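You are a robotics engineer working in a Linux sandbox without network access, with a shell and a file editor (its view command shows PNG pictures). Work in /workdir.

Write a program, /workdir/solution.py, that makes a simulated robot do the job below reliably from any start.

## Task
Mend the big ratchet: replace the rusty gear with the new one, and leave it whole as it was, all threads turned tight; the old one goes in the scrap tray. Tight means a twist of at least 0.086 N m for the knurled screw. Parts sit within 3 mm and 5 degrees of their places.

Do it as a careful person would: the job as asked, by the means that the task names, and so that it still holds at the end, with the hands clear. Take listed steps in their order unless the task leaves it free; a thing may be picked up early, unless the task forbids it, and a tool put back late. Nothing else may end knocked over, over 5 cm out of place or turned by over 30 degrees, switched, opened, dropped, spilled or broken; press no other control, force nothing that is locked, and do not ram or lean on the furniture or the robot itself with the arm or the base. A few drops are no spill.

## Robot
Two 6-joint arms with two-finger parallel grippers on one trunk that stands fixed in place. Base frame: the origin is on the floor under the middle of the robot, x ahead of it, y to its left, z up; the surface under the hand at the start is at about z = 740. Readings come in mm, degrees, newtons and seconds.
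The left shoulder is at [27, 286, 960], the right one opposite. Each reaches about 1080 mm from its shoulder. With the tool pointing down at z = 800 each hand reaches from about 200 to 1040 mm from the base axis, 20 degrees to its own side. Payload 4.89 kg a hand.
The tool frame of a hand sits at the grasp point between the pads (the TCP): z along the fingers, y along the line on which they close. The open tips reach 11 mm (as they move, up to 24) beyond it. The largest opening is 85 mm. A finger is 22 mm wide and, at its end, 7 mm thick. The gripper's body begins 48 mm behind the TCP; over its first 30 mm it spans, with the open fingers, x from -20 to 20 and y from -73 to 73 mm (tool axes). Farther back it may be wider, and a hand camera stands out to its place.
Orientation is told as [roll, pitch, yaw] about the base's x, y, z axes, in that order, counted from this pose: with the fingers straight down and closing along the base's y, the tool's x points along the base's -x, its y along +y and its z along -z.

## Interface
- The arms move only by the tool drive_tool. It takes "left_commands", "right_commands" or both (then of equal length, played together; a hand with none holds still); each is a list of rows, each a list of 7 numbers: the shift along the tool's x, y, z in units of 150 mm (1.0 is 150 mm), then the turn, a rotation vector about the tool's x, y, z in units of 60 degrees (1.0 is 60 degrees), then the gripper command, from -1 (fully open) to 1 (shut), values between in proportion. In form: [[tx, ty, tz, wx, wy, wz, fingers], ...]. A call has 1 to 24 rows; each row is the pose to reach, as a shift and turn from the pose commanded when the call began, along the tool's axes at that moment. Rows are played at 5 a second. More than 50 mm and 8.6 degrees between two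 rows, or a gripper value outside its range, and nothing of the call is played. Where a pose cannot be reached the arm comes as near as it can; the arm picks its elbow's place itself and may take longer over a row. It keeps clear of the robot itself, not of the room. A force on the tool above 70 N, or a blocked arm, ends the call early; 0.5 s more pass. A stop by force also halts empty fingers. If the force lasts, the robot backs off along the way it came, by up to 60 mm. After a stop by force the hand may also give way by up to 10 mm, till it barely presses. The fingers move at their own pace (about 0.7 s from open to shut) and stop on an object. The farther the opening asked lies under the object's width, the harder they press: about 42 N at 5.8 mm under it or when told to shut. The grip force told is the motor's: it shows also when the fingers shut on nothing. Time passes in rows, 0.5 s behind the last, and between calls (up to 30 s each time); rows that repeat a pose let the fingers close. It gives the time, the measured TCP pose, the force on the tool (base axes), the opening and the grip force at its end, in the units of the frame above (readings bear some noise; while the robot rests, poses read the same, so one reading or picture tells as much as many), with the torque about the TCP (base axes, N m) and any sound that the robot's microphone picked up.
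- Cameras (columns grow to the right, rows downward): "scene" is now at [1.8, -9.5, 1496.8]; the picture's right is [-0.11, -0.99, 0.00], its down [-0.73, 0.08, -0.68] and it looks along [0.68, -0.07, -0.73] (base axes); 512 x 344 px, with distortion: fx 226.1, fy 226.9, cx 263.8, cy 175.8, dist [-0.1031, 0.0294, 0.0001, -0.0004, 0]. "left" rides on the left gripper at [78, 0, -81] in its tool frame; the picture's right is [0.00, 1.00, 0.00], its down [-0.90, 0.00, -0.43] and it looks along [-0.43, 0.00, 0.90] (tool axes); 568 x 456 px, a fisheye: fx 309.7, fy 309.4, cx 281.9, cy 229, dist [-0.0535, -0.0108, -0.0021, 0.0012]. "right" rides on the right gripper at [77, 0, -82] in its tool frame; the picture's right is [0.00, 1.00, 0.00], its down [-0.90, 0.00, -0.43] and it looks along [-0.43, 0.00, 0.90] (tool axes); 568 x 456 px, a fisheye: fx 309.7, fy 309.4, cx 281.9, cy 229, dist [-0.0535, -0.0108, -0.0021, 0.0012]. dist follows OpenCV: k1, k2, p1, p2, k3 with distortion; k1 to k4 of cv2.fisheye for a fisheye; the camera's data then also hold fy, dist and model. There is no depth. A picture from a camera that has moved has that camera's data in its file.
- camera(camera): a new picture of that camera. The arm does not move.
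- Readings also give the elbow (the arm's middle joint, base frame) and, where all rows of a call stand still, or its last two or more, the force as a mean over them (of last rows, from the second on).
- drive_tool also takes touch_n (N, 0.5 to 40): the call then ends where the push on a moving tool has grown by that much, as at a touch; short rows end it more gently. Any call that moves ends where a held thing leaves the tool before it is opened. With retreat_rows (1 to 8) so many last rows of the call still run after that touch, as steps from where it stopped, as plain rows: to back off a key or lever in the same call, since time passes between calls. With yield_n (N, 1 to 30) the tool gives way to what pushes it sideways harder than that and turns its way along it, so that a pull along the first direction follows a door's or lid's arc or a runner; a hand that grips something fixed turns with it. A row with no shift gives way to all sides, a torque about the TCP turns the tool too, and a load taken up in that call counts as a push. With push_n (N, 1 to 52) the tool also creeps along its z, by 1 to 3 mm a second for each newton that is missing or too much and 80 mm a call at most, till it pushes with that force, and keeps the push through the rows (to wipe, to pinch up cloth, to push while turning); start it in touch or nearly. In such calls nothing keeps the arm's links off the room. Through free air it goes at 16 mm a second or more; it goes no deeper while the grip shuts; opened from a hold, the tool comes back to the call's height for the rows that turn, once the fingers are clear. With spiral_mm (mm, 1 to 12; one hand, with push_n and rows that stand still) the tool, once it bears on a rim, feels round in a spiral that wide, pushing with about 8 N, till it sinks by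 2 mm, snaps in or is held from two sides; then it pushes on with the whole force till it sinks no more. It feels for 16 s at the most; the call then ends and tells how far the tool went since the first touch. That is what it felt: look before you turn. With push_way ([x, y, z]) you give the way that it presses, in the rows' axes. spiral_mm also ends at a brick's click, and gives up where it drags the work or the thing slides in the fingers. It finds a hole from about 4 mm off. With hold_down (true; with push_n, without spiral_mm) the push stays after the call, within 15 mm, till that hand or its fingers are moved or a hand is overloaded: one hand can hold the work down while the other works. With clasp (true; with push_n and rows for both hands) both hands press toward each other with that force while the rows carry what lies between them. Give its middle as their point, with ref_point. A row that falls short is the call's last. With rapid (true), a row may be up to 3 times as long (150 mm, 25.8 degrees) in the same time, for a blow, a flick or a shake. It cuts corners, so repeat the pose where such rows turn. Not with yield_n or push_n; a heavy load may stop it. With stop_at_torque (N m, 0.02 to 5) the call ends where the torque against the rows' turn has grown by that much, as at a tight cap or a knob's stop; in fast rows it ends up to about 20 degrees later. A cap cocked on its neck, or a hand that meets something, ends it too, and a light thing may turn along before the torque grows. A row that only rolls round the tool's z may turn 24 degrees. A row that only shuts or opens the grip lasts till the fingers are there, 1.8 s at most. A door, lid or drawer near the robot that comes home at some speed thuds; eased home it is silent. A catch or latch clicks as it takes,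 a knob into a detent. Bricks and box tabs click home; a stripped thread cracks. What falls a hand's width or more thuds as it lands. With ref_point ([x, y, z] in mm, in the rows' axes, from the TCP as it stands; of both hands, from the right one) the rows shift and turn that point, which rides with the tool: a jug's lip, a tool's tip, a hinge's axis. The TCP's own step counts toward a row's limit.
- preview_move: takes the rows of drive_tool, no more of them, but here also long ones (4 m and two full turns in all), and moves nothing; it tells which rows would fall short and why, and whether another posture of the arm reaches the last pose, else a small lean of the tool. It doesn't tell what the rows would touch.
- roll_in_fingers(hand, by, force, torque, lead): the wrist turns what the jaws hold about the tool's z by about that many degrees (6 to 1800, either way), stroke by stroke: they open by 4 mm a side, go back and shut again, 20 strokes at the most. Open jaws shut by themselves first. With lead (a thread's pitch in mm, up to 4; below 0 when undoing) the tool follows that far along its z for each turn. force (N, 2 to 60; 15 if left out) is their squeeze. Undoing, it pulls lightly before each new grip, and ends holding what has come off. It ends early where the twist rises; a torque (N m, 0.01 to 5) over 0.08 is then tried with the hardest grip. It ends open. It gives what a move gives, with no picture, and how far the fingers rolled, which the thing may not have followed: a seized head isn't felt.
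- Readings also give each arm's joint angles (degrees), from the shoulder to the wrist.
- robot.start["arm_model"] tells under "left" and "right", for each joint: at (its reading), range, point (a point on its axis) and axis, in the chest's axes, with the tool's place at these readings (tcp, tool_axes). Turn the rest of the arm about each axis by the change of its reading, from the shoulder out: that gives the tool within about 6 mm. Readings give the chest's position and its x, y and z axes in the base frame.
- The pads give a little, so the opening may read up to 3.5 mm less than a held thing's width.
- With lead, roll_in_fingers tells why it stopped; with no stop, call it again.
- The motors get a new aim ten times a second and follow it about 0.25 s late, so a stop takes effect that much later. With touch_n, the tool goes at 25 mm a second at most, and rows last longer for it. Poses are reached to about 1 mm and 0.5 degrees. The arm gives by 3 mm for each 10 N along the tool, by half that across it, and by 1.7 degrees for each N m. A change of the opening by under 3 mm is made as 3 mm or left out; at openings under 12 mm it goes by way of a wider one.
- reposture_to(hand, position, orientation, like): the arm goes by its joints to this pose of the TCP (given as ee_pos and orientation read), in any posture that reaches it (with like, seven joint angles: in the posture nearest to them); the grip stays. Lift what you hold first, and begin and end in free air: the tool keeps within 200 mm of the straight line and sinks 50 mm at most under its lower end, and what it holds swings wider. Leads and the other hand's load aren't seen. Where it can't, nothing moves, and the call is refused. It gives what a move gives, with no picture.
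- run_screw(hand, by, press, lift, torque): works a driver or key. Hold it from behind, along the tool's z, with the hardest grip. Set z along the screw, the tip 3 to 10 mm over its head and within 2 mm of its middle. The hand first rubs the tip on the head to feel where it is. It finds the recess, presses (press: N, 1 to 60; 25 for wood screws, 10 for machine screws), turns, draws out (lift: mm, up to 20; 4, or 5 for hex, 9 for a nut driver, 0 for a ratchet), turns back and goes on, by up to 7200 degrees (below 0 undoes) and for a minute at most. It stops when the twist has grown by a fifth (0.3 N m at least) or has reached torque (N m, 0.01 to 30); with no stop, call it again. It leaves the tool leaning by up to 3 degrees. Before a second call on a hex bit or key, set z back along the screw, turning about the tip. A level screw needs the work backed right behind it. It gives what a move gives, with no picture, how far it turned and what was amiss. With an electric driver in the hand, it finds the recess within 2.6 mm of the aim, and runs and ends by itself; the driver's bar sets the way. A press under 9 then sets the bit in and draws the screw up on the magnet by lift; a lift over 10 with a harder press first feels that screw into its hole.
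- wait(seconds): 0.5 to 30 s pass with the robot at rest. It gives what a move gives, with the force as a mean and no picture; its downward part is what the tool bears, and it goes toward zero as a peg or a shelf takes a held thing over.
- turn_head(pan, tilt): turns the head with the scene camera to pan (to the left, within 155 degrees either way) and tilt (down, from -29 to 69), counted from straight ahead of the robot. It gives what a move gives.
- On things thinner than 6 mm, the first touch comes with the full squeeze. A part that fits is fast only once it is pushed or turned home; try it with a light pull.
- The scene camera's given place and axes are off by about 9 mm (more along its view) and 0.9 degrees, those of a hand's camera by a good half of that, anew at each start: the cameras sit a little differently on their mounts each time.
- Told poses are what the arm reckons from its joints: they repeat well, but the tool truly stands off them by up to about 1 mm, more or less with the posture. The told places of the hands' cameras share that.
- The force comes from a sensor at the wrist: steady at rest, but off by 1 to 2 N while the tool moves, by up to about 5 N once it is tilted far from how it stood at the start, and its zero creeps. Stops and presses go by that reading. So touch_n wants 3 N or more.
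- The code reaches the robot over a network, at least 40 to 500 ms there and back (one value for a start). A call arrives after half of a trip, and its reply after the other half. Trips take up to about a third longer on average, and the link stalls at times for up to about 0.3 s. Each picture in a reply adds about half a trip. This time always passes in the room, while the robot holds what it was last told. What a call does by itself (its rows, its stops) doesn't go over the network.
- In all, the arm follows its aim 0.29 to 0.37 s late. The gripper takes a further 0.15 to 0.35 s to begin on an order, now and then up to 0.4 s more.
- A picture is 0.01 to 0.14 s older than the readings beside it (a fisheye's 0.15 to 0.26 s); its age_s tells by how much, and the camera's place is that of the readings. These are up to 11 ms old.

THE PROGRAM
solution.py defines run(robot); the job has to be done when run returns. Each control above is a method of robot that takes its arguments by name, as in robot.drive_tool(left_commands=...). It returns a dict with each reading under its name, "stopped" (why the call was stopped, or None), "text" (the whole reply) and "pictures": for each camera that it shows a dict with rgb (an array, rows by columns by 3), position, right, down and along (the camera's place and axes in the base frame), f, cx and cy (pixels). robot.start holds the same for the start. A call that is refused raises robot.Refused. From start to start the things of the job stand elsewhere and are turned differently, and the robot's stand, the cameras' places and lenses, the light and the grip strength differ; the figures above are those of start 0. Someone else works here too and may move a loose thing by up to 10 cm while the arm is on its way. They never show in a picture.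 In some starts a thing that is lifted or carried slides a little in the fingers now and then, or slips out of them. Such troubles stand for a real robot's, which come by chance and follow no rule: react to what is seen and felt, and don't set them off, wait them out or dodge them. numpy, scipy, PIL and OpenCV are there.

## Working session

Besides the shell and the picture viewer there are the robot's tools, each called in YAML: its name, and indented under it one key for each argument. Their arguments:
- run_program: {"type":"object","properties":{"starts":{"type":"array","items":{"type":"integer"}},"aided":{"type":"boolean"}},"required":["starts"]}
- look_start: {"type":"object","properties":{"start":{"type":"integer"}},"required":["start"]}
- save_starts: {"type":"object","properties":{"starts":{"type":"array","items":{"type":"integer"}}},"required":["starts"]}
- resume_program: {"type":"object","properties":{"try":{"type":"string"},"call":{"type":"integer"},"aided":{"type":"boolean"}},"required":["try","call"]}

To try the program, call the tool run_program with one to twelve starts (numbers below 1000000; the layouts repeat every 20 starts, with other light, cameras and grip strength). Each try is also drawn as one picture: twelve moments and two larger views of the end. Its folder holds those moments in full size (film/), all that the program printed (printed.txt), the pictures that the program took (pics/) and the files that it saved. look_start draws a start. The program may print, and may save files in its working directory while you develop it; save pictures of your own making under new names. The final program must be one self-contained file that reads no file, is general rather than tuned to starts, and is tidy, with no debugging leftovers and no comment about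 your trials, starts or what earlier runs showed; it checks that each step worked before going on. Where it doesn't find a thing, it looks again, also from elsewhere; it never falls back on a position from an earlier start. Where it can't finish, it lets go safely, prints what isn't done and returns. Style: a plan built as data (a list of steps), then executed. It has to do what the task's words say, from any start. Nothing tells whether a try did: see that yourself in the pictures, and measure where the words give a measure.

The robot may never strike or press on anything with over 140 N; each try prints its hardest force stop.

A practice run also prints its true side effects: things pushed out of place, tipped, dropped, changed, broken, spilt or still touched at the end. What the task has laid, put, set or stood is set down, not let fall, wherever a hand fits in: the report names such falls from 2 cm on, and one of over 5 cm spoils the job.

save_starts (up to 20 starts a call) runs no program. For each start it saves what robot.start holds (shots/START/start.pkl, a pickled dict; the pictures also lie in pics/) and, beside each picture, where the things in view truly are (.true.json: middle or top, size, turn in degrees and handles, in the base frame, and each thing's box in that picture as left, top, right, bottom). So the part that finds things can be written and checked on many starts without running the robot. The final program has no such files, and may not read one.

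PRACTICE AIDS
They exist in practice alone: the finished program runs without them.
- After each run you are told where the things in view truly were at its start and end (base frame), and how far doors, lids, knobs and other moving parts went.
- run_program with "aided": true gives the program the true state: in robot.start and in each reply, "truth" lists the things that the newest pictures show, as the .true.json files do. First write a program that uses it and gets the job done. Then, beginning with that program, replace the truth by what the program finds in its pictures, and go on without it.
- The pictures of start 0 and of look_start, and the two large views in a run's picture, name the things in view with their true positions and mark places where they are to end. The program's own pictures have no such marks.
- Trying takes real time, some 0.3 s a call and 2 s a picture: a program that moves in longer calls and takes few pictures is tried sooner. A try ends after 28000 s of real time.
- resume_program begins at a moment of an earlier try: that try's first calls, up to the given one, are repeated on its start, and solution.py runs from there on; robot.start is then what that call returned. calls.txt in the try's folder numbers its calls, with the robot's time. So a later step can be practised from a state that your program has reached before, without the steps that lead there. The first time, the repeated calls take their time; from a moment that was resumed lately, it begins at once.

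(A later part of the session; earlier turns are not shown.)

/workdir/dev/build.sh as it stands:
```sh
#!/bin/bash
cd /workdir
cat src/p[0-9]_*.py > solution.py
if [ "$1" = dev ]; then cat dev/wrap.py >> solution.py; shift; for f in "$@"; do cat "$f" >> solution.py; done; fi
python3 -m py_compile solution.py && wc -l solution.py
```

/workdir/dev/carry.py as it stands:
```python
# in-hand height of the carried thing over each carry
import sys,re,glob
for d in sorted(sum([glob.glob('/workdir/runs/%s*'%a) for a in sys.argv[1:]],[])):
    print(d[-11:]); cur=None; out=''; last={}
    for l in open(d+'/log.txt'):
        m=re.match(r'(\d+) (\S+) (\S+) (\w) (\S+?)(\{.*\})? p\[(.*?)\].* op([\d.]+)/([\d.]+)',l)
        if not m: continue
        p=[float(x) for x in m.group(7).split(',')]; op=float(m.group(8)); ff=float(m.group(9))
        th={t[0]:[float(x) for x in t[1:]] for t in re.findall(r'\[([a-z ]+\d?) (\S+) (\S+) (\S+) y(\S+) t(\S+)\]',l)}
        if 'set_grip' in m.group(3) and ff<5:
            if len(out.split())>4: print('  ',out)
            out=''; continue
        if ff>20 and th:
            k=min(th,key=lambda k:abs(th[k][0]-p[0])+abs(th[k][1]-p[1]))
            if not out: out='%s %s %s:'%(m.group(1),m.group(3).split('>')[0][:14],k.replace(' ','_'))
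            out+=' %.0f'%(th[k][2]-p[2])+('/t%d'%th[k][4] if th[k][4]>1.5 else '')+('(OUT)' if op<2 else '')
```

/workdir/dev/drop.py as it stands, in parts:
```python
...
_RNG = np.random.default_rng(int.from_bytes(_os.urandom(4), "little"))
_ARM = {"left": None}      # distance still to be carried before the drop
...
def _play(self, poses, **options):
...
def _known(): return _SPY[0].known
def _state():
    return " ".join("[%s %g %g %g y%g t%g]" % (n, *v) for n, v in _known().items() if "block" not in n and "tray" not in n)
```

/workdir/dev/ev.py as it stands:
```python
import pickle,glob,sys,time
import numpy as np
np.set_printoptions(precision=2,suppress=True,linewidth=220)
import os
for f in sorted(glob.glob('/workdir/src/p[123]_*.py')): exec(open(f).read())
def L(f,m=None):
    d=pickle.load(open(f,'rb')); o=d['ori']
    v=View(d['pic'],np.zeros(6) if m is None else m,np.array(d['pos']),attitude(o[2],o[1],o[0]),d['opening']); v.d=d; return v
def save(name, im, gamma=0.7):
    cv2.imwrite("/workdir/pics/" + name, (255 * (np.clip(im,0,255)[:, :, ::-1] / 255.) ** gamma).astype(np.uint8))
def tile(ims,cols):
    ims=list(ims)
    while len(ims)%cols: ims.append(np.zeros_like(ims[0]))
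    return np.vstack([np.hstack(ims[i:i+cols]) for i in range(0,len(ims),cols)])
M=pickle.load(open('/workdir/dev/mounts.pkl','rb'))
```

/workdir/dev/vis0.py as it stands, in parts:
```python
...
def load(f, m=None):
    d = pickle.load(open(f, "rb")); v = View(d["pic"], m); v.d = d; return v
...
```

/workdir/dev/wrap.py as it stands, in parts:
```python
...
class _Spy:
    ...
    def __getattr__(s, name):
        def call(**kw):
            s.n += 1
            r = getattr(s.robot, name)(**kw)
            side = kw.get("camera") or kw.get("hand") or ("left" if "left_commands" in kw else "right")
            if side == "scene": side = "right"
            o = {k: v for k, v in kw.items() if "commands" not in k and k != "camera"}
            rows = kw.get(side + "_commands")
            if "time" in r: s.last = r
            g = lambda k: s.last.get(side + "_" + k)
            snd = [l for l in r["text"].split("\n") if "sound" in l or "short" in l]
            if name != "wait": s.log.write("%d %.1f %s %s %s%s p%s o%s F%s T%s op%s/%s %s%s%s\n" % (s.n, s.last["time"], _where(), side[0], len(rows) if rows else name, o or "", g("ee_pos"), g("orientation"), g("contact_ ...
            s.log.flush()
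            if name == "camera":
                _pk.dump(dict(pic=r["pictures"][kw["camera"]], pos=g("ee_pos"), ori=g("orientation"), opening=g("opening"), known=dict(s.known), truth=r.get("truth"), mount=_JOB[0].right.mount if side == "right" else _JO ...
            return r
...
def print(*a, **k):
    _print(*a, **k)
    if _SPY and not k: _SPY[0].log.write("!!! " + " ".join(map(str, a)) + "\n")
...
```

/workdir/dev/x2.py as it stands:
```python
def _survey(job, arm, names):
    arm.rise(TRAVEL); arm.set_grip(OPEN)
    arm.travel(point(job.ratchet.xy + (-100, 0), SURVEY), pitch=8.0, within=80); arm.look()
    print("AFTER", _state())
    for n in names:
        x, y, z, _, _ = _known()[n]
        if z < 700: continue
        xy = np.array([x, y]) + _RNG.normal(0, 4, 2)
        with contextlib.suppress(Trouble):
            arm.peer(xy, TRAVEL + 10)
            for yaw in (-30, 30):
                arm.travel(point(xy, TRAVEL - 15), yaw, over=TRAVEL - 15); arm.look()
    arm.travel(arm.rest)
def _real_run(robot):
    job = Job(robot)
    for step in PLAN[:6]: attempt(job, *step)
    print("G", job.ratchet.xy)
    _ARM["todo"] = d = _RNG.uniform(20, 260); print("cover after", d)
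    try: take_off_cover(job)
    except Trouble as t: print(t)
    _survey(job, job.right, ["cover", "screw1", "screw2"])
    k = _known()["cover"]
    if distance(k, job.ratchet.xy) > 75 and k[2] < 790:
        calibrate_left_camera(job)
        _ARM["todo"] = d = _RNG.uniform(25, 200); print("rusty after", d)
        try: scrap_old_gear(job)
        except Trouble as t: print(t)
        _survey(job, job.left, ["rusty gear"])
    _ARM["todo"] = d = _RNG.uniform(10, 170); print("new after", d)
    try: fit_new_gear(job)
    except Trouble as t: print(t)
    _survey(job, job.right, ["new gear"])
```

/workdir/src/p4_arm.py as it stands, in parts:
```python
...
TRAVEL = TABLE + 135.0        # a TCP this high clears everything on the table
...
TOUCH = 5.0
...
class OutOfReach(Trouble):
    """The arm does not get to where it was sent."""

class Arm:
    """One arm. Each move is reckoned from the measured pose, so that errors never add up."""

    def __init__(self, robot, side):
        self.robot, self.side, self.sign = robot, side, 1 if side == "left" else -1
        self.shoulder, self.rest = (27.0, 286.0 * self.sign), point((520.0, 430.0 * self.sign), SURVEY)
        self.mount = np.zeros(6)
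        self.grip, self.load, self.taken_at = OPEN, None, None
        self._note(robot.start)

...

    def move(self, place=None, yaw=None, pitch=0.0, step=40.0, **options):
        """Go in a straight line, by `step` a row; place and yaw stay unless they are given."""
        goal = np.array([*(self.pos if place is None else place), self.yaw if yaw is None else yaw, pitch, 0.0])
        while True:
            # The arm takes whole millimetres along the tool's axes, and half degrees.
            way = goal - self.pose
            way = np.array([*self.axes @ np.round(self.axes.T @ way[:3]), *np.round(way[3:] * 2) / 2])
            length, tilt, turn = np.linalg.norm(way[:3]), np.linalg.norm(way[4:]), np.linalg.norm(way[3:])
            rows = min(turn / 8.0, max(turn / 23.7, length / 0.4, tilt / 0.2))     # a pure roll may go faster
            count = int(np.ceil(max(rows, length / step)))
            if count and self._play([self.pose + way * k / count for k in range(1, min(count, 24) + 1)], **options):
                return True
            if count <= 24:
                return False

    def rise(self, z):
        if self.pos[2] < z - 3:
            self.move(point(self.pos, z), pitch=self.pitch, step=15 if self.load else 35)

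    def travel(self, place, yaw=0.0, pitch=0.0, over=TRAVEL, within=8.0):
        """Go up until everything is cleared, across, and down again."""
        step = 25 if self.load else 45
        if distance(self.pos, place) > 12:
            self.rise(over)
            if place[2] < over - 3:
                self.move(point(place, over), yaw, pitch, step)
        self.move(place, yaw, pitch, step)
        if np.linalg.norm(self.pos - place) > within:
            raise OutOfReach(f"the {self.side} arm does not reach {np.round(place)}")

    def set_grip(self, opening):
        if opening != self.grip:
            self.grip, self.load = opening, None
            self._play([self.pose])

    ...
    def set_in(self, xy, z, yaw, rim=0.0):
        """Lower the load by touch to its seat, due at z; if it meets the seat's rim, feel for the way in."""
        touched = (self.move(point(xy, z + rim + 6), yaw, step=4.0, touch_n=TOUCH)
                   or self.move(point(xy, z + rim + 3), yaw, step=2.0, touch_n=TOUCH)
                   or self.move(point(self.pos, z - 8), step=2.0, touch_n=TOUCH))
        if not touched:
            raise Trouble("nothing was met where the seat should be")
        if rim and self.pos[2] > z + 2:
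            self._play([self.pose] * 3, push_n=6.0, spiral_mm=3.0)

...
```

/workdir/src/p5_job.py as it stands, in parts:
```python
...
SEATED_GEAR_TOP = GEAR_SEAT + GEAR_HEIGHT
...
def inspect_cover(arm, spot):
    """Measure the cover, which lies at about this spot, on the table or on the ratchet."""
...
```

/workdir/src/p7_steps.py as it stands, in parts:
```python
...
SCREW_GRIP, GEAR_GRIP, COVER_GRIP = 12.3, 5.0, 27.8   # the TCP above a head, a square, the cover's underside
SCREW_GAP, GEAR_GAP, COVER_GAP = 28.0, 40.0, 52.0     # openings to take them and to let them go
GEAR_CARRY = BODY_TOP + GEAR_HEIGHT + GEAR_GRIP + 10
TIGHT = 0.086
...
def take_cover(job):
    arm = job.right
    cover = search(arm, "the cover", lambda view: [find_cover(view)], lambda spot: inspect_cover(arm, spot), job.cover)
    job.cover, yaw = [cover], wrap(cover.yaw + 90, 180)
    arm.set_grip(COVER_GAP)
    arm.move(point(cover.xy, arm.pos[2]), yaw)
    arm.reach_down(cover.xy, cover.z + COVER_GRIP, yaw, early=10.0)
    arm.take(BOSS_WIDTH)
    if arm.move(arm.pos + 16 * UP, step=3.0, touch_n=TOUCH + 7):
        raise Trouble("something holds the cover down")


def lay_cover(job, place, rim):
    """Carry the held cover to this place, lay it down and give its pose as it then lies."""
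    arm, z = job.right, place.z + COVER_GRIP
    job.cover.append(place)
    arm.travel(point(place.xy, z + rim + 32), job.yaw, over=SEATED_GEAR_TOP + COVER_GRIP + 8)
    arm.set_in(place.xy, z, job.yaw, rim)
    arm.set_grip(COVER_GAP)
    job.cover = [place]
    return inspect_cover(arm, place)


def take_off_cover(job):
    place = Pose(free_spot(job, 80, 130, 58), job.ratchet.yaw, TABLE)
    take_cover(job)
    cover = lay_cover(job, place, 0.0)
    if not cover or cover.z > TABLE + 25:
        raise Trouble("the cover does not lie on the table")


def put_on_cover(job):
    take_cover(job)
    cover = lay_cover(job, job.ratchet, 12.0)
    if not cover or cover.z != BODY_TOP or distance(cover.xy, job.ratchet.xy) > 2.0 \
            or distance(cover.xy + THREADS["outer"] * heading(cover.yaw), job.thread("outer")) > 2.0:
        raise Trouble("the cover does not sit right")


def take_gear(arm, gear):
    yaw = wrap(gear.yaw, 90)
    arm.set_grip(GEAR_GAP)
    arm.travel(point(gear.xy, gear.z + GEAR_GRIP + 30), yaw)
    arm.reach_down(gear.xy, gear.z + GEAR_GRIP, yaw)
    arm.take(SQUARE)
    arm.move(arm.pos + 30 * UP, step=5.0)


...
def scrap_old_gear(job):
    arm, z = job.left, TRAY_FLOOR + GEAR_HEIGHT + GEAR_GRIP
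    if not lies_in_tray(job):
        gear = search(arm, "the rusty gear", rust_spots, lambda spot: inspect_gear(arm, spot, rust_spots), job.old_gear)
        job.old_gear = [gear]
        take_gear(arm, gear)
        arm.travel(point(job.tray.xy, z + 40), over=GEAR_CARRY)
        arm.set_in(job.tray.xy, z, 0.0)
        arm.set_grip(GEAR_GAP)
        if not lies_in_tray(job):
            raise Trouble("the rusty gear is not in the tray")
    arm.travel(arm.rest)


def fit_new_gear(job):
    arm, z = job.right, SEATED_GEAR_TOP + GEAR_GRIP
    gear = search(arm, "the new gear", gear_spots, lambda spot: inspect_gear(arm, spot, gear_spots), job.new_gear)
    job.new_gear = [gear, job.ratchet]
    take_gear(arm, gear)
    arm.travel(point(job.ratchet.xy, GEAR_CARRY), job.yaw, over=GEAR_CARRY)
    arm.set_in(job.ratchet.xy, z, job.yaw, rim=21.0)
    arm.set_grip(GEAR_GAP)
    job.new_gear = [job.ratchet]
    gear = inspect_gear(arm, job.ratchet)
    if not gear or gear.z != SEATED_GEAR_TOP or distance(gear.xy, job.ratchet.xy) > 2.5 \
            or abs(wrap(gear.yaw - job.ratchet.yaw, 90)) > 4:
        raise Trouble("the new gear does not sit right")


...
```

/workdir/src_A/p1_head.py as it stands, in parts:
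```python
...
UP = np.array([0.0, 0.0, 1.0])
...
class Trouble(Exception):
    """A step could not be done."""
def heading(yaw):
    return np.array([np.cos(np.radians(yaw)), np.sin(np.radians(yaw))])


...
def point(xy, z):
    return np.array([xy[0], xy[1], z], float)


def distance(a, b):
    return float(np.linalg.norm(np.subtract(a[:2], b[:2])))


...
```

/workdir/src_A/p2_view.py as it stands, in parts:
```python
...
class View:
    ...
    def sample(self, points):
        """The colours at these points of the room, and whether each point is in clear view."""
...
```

```bash
cd /workdir/dev && for s in 23 25 30; do python3 carry.py 019_start$s | tail -8 | cut -c1-250; done; cat > t15.py <<'E'
from ev import *
d='../runs/019_start25/'
import re
fs=sorted(glob.glob(d+'v*.pkl'))
mt=pickle.load(open(fs[-1],'rb'))['mount']
for f in fs:
    x=pickle.load(open(f,'rb')); print(f[-7:-4],x['where'][-30:],x['pos'],x['ori'][1:],end=' | ')
E
python3 t15.py
```

```text
   224 fit_new_gear new_gear: -36 -37 -36 -36 -36 -36 -36
   253 put_on_cover screw1: -16 -22 -21 -21 -22 -22 -24
   307 tighten_screw screw2: -22 -21
   327 tighten_screw screw2: -25 -25
   333 tighten_screw screw2: -25 -25 -25 -25
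   353 tighten_screw screw1: -22 -21
   373 tighten_screw screw1: -26 -26
   379 tighten_screw screw1: -26 -26 -26 -26
   208 scrap_old_gear rusty_gear: -36 -37 -37 -37 -37 -37 -37 -37
   239 fit_new_gear new_gear: -36 -37 -37 -37 -37 -37 -36 -36
   269 put_on_cover screw2: -16 -22 -22 -22 -22 -22 -22
   299 start_screw screw1: -23 -23
   312 start_screw screw2: -23 -23
   347 tighten_screw screw2: -25 -25 -25
   372 tighten_screw screw1: -22 -23
   392 tighten_screw screw1: -26 -26 -26 -26 -26
   122 undo_screw screw1: -19 -20 -20 -20
   144 take_off_cover rusty_gear: -38 -22 -22 -22 -22 -22/t2 -21
   191 scrap_old_gear rusty_gear: -36 -36 -36 -35 -36 -36 -35
   220 fit_new_gear new_gear: -36 -36 -36 -36 -36 -36 -36 -36
   250 put_on_cover cover: -21 -21 -21 -21 -21 -21
   329 tighten_screw screw2: -25 -25 -25
   361 tighten_screw screw1: -24 -25
   376 tighten_screw screw1: -25 -25 -25 -25 -25
004 find_the_ratchet [589.8, -60.0, 999.0] [7.9, -0.1] | 007 find_the_ratchet>peer [664.9, 12.5, 909.9] [15.2, 0.0] | 010 ate_right_camera>look_at_block [589.8, -60.4, 999.6] [8.1, 0.0] | 013 ight_camera>look_at_block>peer [549.3, -231.9, 874.8] [15.0, 0.0] | 016 calibrate_right_camera [564.0, -239.6, 844.9] [24.8, -0.1] | 019 calibrate_right_camera [513.0, -237.9, 900.6] [-0.1, 0.0] | 022 calibrate_right_camera [513.6, -238.8, 849.3] [0.0, -89.9] | 025 calibrate_right_camera [512.9, -238.8, 850.5] [0.1, 90.0] | 028 calibrate_right_camera [512.7, -238.9, 820.7] [0.3, -0.1] | 032 ure_ratchet>inspect_cover>peer [665.1, -40.0, 876.4] [14.6, -0.1] | 035 measure_ratchet>inspect_cover [630.6, -43.6, 858.2] [0.2, 0.0] | 037 measure_ratchet [630.6, -43.5, 858.2] [0.2, 0.0] | 136 take_off_cover>free_spot [480.0, -20.5, 1000.6] [7.9, 0.2] | 140 >take_cover>inspect_cover>peer [665.2, -42.5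, 874.4] [14.7, -0.1] | 143 cover>take_cover>inspect_cover [630.2, -42.1, 860.4] [0.4, 0.0] | 162 r>lay_cover>inspect_cover>peer [530.2, -3.9, 875.2] [14.8, 0.0] | 166 _cover>lay_cover>inspect_cover [493.9, -4.3, 809.7] [0.0, -0.1] | 172 calibrate_left_camera [631.8, 10.3, 860.6] [-0.3, 0.0] | 176 calibrate_left_camera>peer [665.7, 9.4, 875.9] [15.0, -0.1] | 179 gear>lies_in_tray>look_at_tray [589.7, 59.5, 999.4] [7.9, 0.0] | 182 lies_in_tray>look_at_tray>peer [720.7, 224.5, 940.3] [15.1, -0.1] | 185 gear>lies_in_tray>look_at_tray [690.2, 9.5, 1000.8] [8.0, -0.1] | 188 lies_in_tray>look_at_tray>peer [728.4, 221.6, 939.4] [15.0, 0.0] | 191 gear>lies_in_tray>look_at_tray [689.5, 238.9, 1000.4] [7.9, 0.0] | 194 lies_in_tray>look_at_tray>peer [728.8, 237.4, 940.1] [15.0, -0.1] | 197 rap_old_gear>inspect_gear>peer [665.1, 9.4, 884.3] [15.0, -0.1] | 200 scrap_old_gear>inspect_gear [629.2, 6.6, 859.9] [-0.1, -30.1] | 203 scrap_old_gear>inspect_gear [629.2, 6.6, 859.9] [-0.1, 29.9] | 220 lies_in_tray>look_at_tray>peer [730.6, 234.0, 939.5] [15.1, -0.1] | 224 fit_new_gear [591.2, -60.3, 998.6] [8.0, -0.2] | 227 fit_new_gear>inspect_gear>peer [732.9, -82.2, 885.3] [14.9, -0.1] | 230 fit_new_gear>inspect_gear [710.5, -85.9, 860.5] [-0.1, -29.9] | 233 fit_new_gear>inspect_gear [711.4, -85.7, 859.4] [-0.1, 29.8] | 252 fit_new_gear>inspect_gear [630.5, 10.1, 859.6] [0.1, -29.6] | 255 fit_new_gear>inspect_gear [630.6, 10.0, 859.5] [0.1, 29.7] | 259 >take_cover>inspect_cover>peer [530.6, -4.0, 875.5] [15.0, 0.5] | 263 cover>take_cover>inspect_cover [494.6, -3.9, 810.0] [0.1, 0.0] | 281 r>lay_cover>inspect_cover>peer [664.9, -43.8, 874.5] [14.9, 0.0] | 284 _cover>lay_cover>inspect_cover [630.8, -42.5, 859.9] [0.1, 0.0] | 288 art_screw>head_on_ratchet>peer [665.4, -43.7, 874.5] [15.2, -0.1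] | 305 art_screw>head_on_ratchet>peer [665.3, -80.2, 874.7] [15.2, -0.2] | 403 check_ratchet>peer [665.3, -42.8, 875.5] [15.5, -0.5] | 
```

```bash
cd /workdir/dev && cat > t15.py <<'E'
from ev import *
d='../runs/019_start25/'
mt=pickle.load(open(d+'v403.pkl','rb'))['mount']
G=np.array([630.,10.])
vs=[L(d+'v%03d.pkl'%n,mt) for n in (305,288,224,227,230,233,7)]
def plan(v,c,z,hx,hy,st=0.25):
    xs=np.arange(hx,-hx,-st)+c[0]; ys=np.arange(hy,-hy,-st)+c[1]
    P=np.stack([*np.meshgrid(xs,ys,indexing='ij'),np.full((len(xs),len(ys)),z)],-1)
    col,seen=v.sample(P); return col,seen
for name,c,hx,hy in (('post1',G+(0,-150),24,9),('plate corner',G+(-34,30),8,8),('handle',G+(0,-120),8,8)):
    r=[]
    for z in np.arange(745,815,2.):
        ps=[plan(v,c,z,hx,hy,0.5) for v in vs]; ps=[p[0].mean(-1) for p in ps if p[1].all()]
        ps=[(p-p.mean())/p.std() for p in ps]
        r.append((round(float(np.mean([(a*b).mean() for i,a in enumerate(ps) for b in ps[:i]])),2),z,len(ps)))
    print(name,sorted(r)[::-1][:3])
ims=[]
for z in (758,790,800):
    im=plan(vs[0],G+(0,-70),z,60,140)[0].copy()
    for k in range(-200,61,20): 
        x=int((140-(k+70))/0.25); cv2.line(im,(x,0),(x,20),(255,0,0),1); cv2.putText(im,str(-k),(x-10,35),0,0.4,(255,0,0))
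    for k in range(-40,41,20):
        y=int((60-k)/0.25); cv2.line(im,(0,y),(20,y),(255,0,0),1); cv2.putText(im,str(k),(25,y+4),0,0.4,(255,0,0))
    ims.append(im)
save('m.png',np.vstack(ims))
E
python3 t15.py
```

```text
post1 [(0.83, np.float64(779.0), 7), (0.82, np.float64(777.0), 7), (0.81, np.float64(781.0), 7)]
plate corner [(0.7, np.float64(765.0), 6), (0.7, np.float64(763.0), 6), (0.68, np.float64(767.0), 6)]
handle [(0.91, np.float64(781.0), 7), (0.9, np.float64(779.0), 7), (0.84, np.float64(783.0), 7)]
```

View /workdir/pics/m.png

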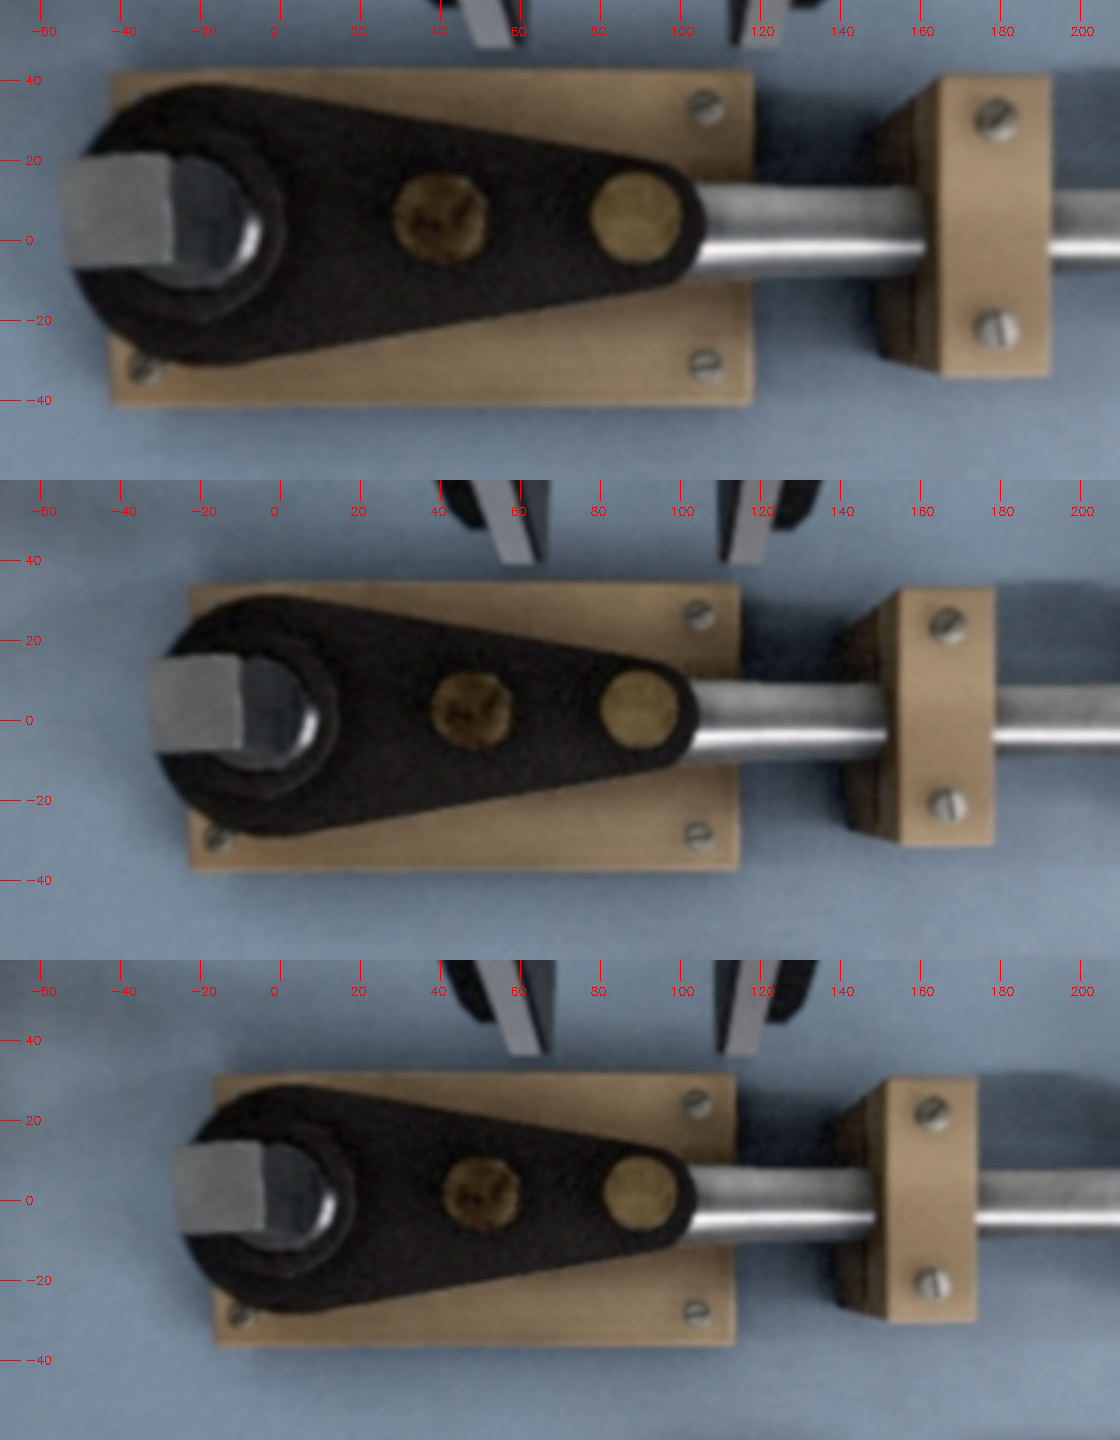

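```bash
cd /workdir && python3 - <<'E'
p='src/p4_arm.py'; s=open(p).read()
a=s.index("    def move("); b=s.index("    def rise(")
s=s[:a]+'''    def move(self, place=None, yaw=None, pitch=0.0, step=40.0, via=(), **options):
        """Go straight, or through the points in `via`, by `step` a row; place and yaw stay unless given."""
        way = np.array([*(self.pos if place is None else place), self.yaw if yaw is None else yaw, pitch, 0.0]) - self.pose
        # The arm takes whole millimetres along the tool's axes, and half degrees.
        goal = self.pose + [*self.axes @ np.round(self.axes.T @ way[:3]), *np.round(way[3:] * 2) / 2]
        poses, start = [], self.pose
        for corner in via:
            end = np.append(corner, (goal if distance(corner, start) > 12 else start)[3:])
            poses, start = poses + line(start, end, step) + [end], end
        poses += line(start, goal, step)
        return any(self._play(poses[k:k + 24], **options) for k in range(0, len(poses), 24))

'''+s[b:]
s=s.replace('''class Arm:
''','''def line(start, end, step):
    """The poses, one a row, that lead straight from start to end."""
    way = end - start
    length, tilt, turn = np.linalg.norm(way[:3]), np.linalg.norm(way[4:]), np.linalg.norm(way[3:])
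    rows = min(turn / 8.0, max(turn / 23.7, length / 0.4, tilt / 0.2))     # a pure roll may go faster
    count = int(np.ceil(max(rows, length / step)))
    return [start + way * k / count for k in range(1, count + 1)]


class Arm:
''')
a=s.index("    def travel("); b=s.index("    def set_grip(")
s=s[:a]+'''    def travel(self, place, yaw=0.0, pitch=0.0, over=TRAVEL, via=(), within=8.0):
        """Go up until everything is cleared, across, and down again."""
        corners = [point(xy, over) for xy in via]
        if distance(self.pos, place) > 12:
            corners = [point(self.pos, over)] * int(self.pos[2] < over - 3) + corners
            corners += [point(place, over)] * int(place[2] < over - 3)
        self.move(place, yaw, pitch, 30 if self.load else 45, corners)
        if np.linalg.norm(self.pos - place) > within:
            raise OutOfReach(f"the {self.side} arm does not reach {np.round(place)}")

'''+s[b:]
a=s.index("        touched = (self.move(point(xy, z + rim + 6)"); b=s.index("        if rim and self.pos[2]")
s=s[:a]+'''        if not self.move(point(xy, z - 8), yaw, step=2.5, via=[point(xy, self.pos[2] - 1)], touch_n=TOUCH):
            raise Trouble("nothing was met where the seat should be")
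'''+s[b:]
open(p,'w').write(s)

p='src/p7_steps.py'; s=open(p).read()
s=s.replace("arm.pos + 16 * UP, step=3.0, touch_n=TOUCH + 7","arm.pos + 10 * UP, step=3.4, touch_n=TOUCH + 7")
a=s.index("def lay_cover"); b=s.index("def put_on_cover")
s=s[:a]+'''def lay_cover(job, place, rim):
    """Carry the held cover to this place, lay it down and give its pose as it then lies."""
    arm, z = job.right, place.z + COVER_GRIP
    job.cover.append(place)
    arm.travel(point(place.xy, COVER_CARRY if rim else z + 14), job.yaw, over=COVER_CARRY)
    arm.set_in(place.xy, z, job.yaw, rim)
    arm.set_grip(COVER_GAP)
    job.cover = [place]
    return inspect_cover(arm, place)


def take_off_cover(job):
    """Lift the cover, with the screws standing in it, and lay it across the body's end and the handle's post."""
    place = job.ratchet._replace(xy=job.ratchet.xy + COVER_ASIDE * heading(job.ratchet.yaw))
    take_cover(job)
    cover = lay_cover(job, place, 0.0)
    if not cover or distance(cover.xy, job.ratchet.xy) < 58:
        raise Trouble("the cover is not clear of the gear")


'''+s[b:]
s=s.replace("GEAR_CARRY =","COVER_CARRY, COVER_ASIDE = SEATED_GEAR_TOP + COVER_GRIP + 6, 68.0\nGEAR_CARRY =")
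s=s.replace("""    arm.move(arm.pos + 30 * UP, step=5.0)
""","""    arm.move(arm.pos + 10 * UP, step=5.0)
""")
s=s.replace("arm.travel(point(job.tray.xy, z + 40), over=GEAR_CARRY)","arm.travel(point(job.tray.xy, z + 34), over=GEAR_CARRY)")
s=s.replace("""    arm.travel(point(job.ratchet.xy, GEAR_CARRY), job.yaw, over=GEAR_CARRY)
""","""    across = heading(job.ratchet.yaw + 90)
    beside = job.ratchet.xy + 70 * across * np.sign((gear.xy - job.ratchet.xy) @ across)
    arm.travel(point(job.ratchet.xy, GEAR_CARRY), job.yaw, over=GEAR_CARRY,
               via=[beside] * (distance(gear.xy, job.ratchet.xy) > 60))
""")
open(p,'w').write(s)
E
sed -i 's/\["cover", "screw1"/["ratchet cover", "screw1"/; s/_known()\["cover"\]/_known()["ratchet cover"]/; s/uniform(20, 260)/uniform(15, 125)/; s/if distance(k, job.ratchet.xy) > 75 and k\[2\] < 790:/if distance(k, job.ratchet.xy) > 70 or abs(k[0] - job.ratchet.xy[0]) > 45:/' dev/x2.py
python3 - <<'E'
p='/workdir/dev/x2.py'; s=open(p).read()
s=s.replace("""    _ARM["todo"] = d = _RNG.uniform(15, 125); print("cover after", d)
""","""    _ARM["todo"] = d = _RNG.uniform(15, 125) if _RNG.uniform() < 0.75 else None; print("cover after", d)
""").replace("uniform(10, 170)","uniform(20, 200)")
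s=s.replace("""    print("AFTER", _state())
""","""    print("AFTER", " ".join("[%s %+.0f %+.0f %g y%g t%g]" % (n, *(np.array(_known()[n][:2]) - job.ratchet.xy), *_known()[n][2:]) for n in names))
""")
open(p,'w').write(s)
E
dev/build.sh dev dev/drop.py dev/x2.py
```

```text
1044 solution.py
```

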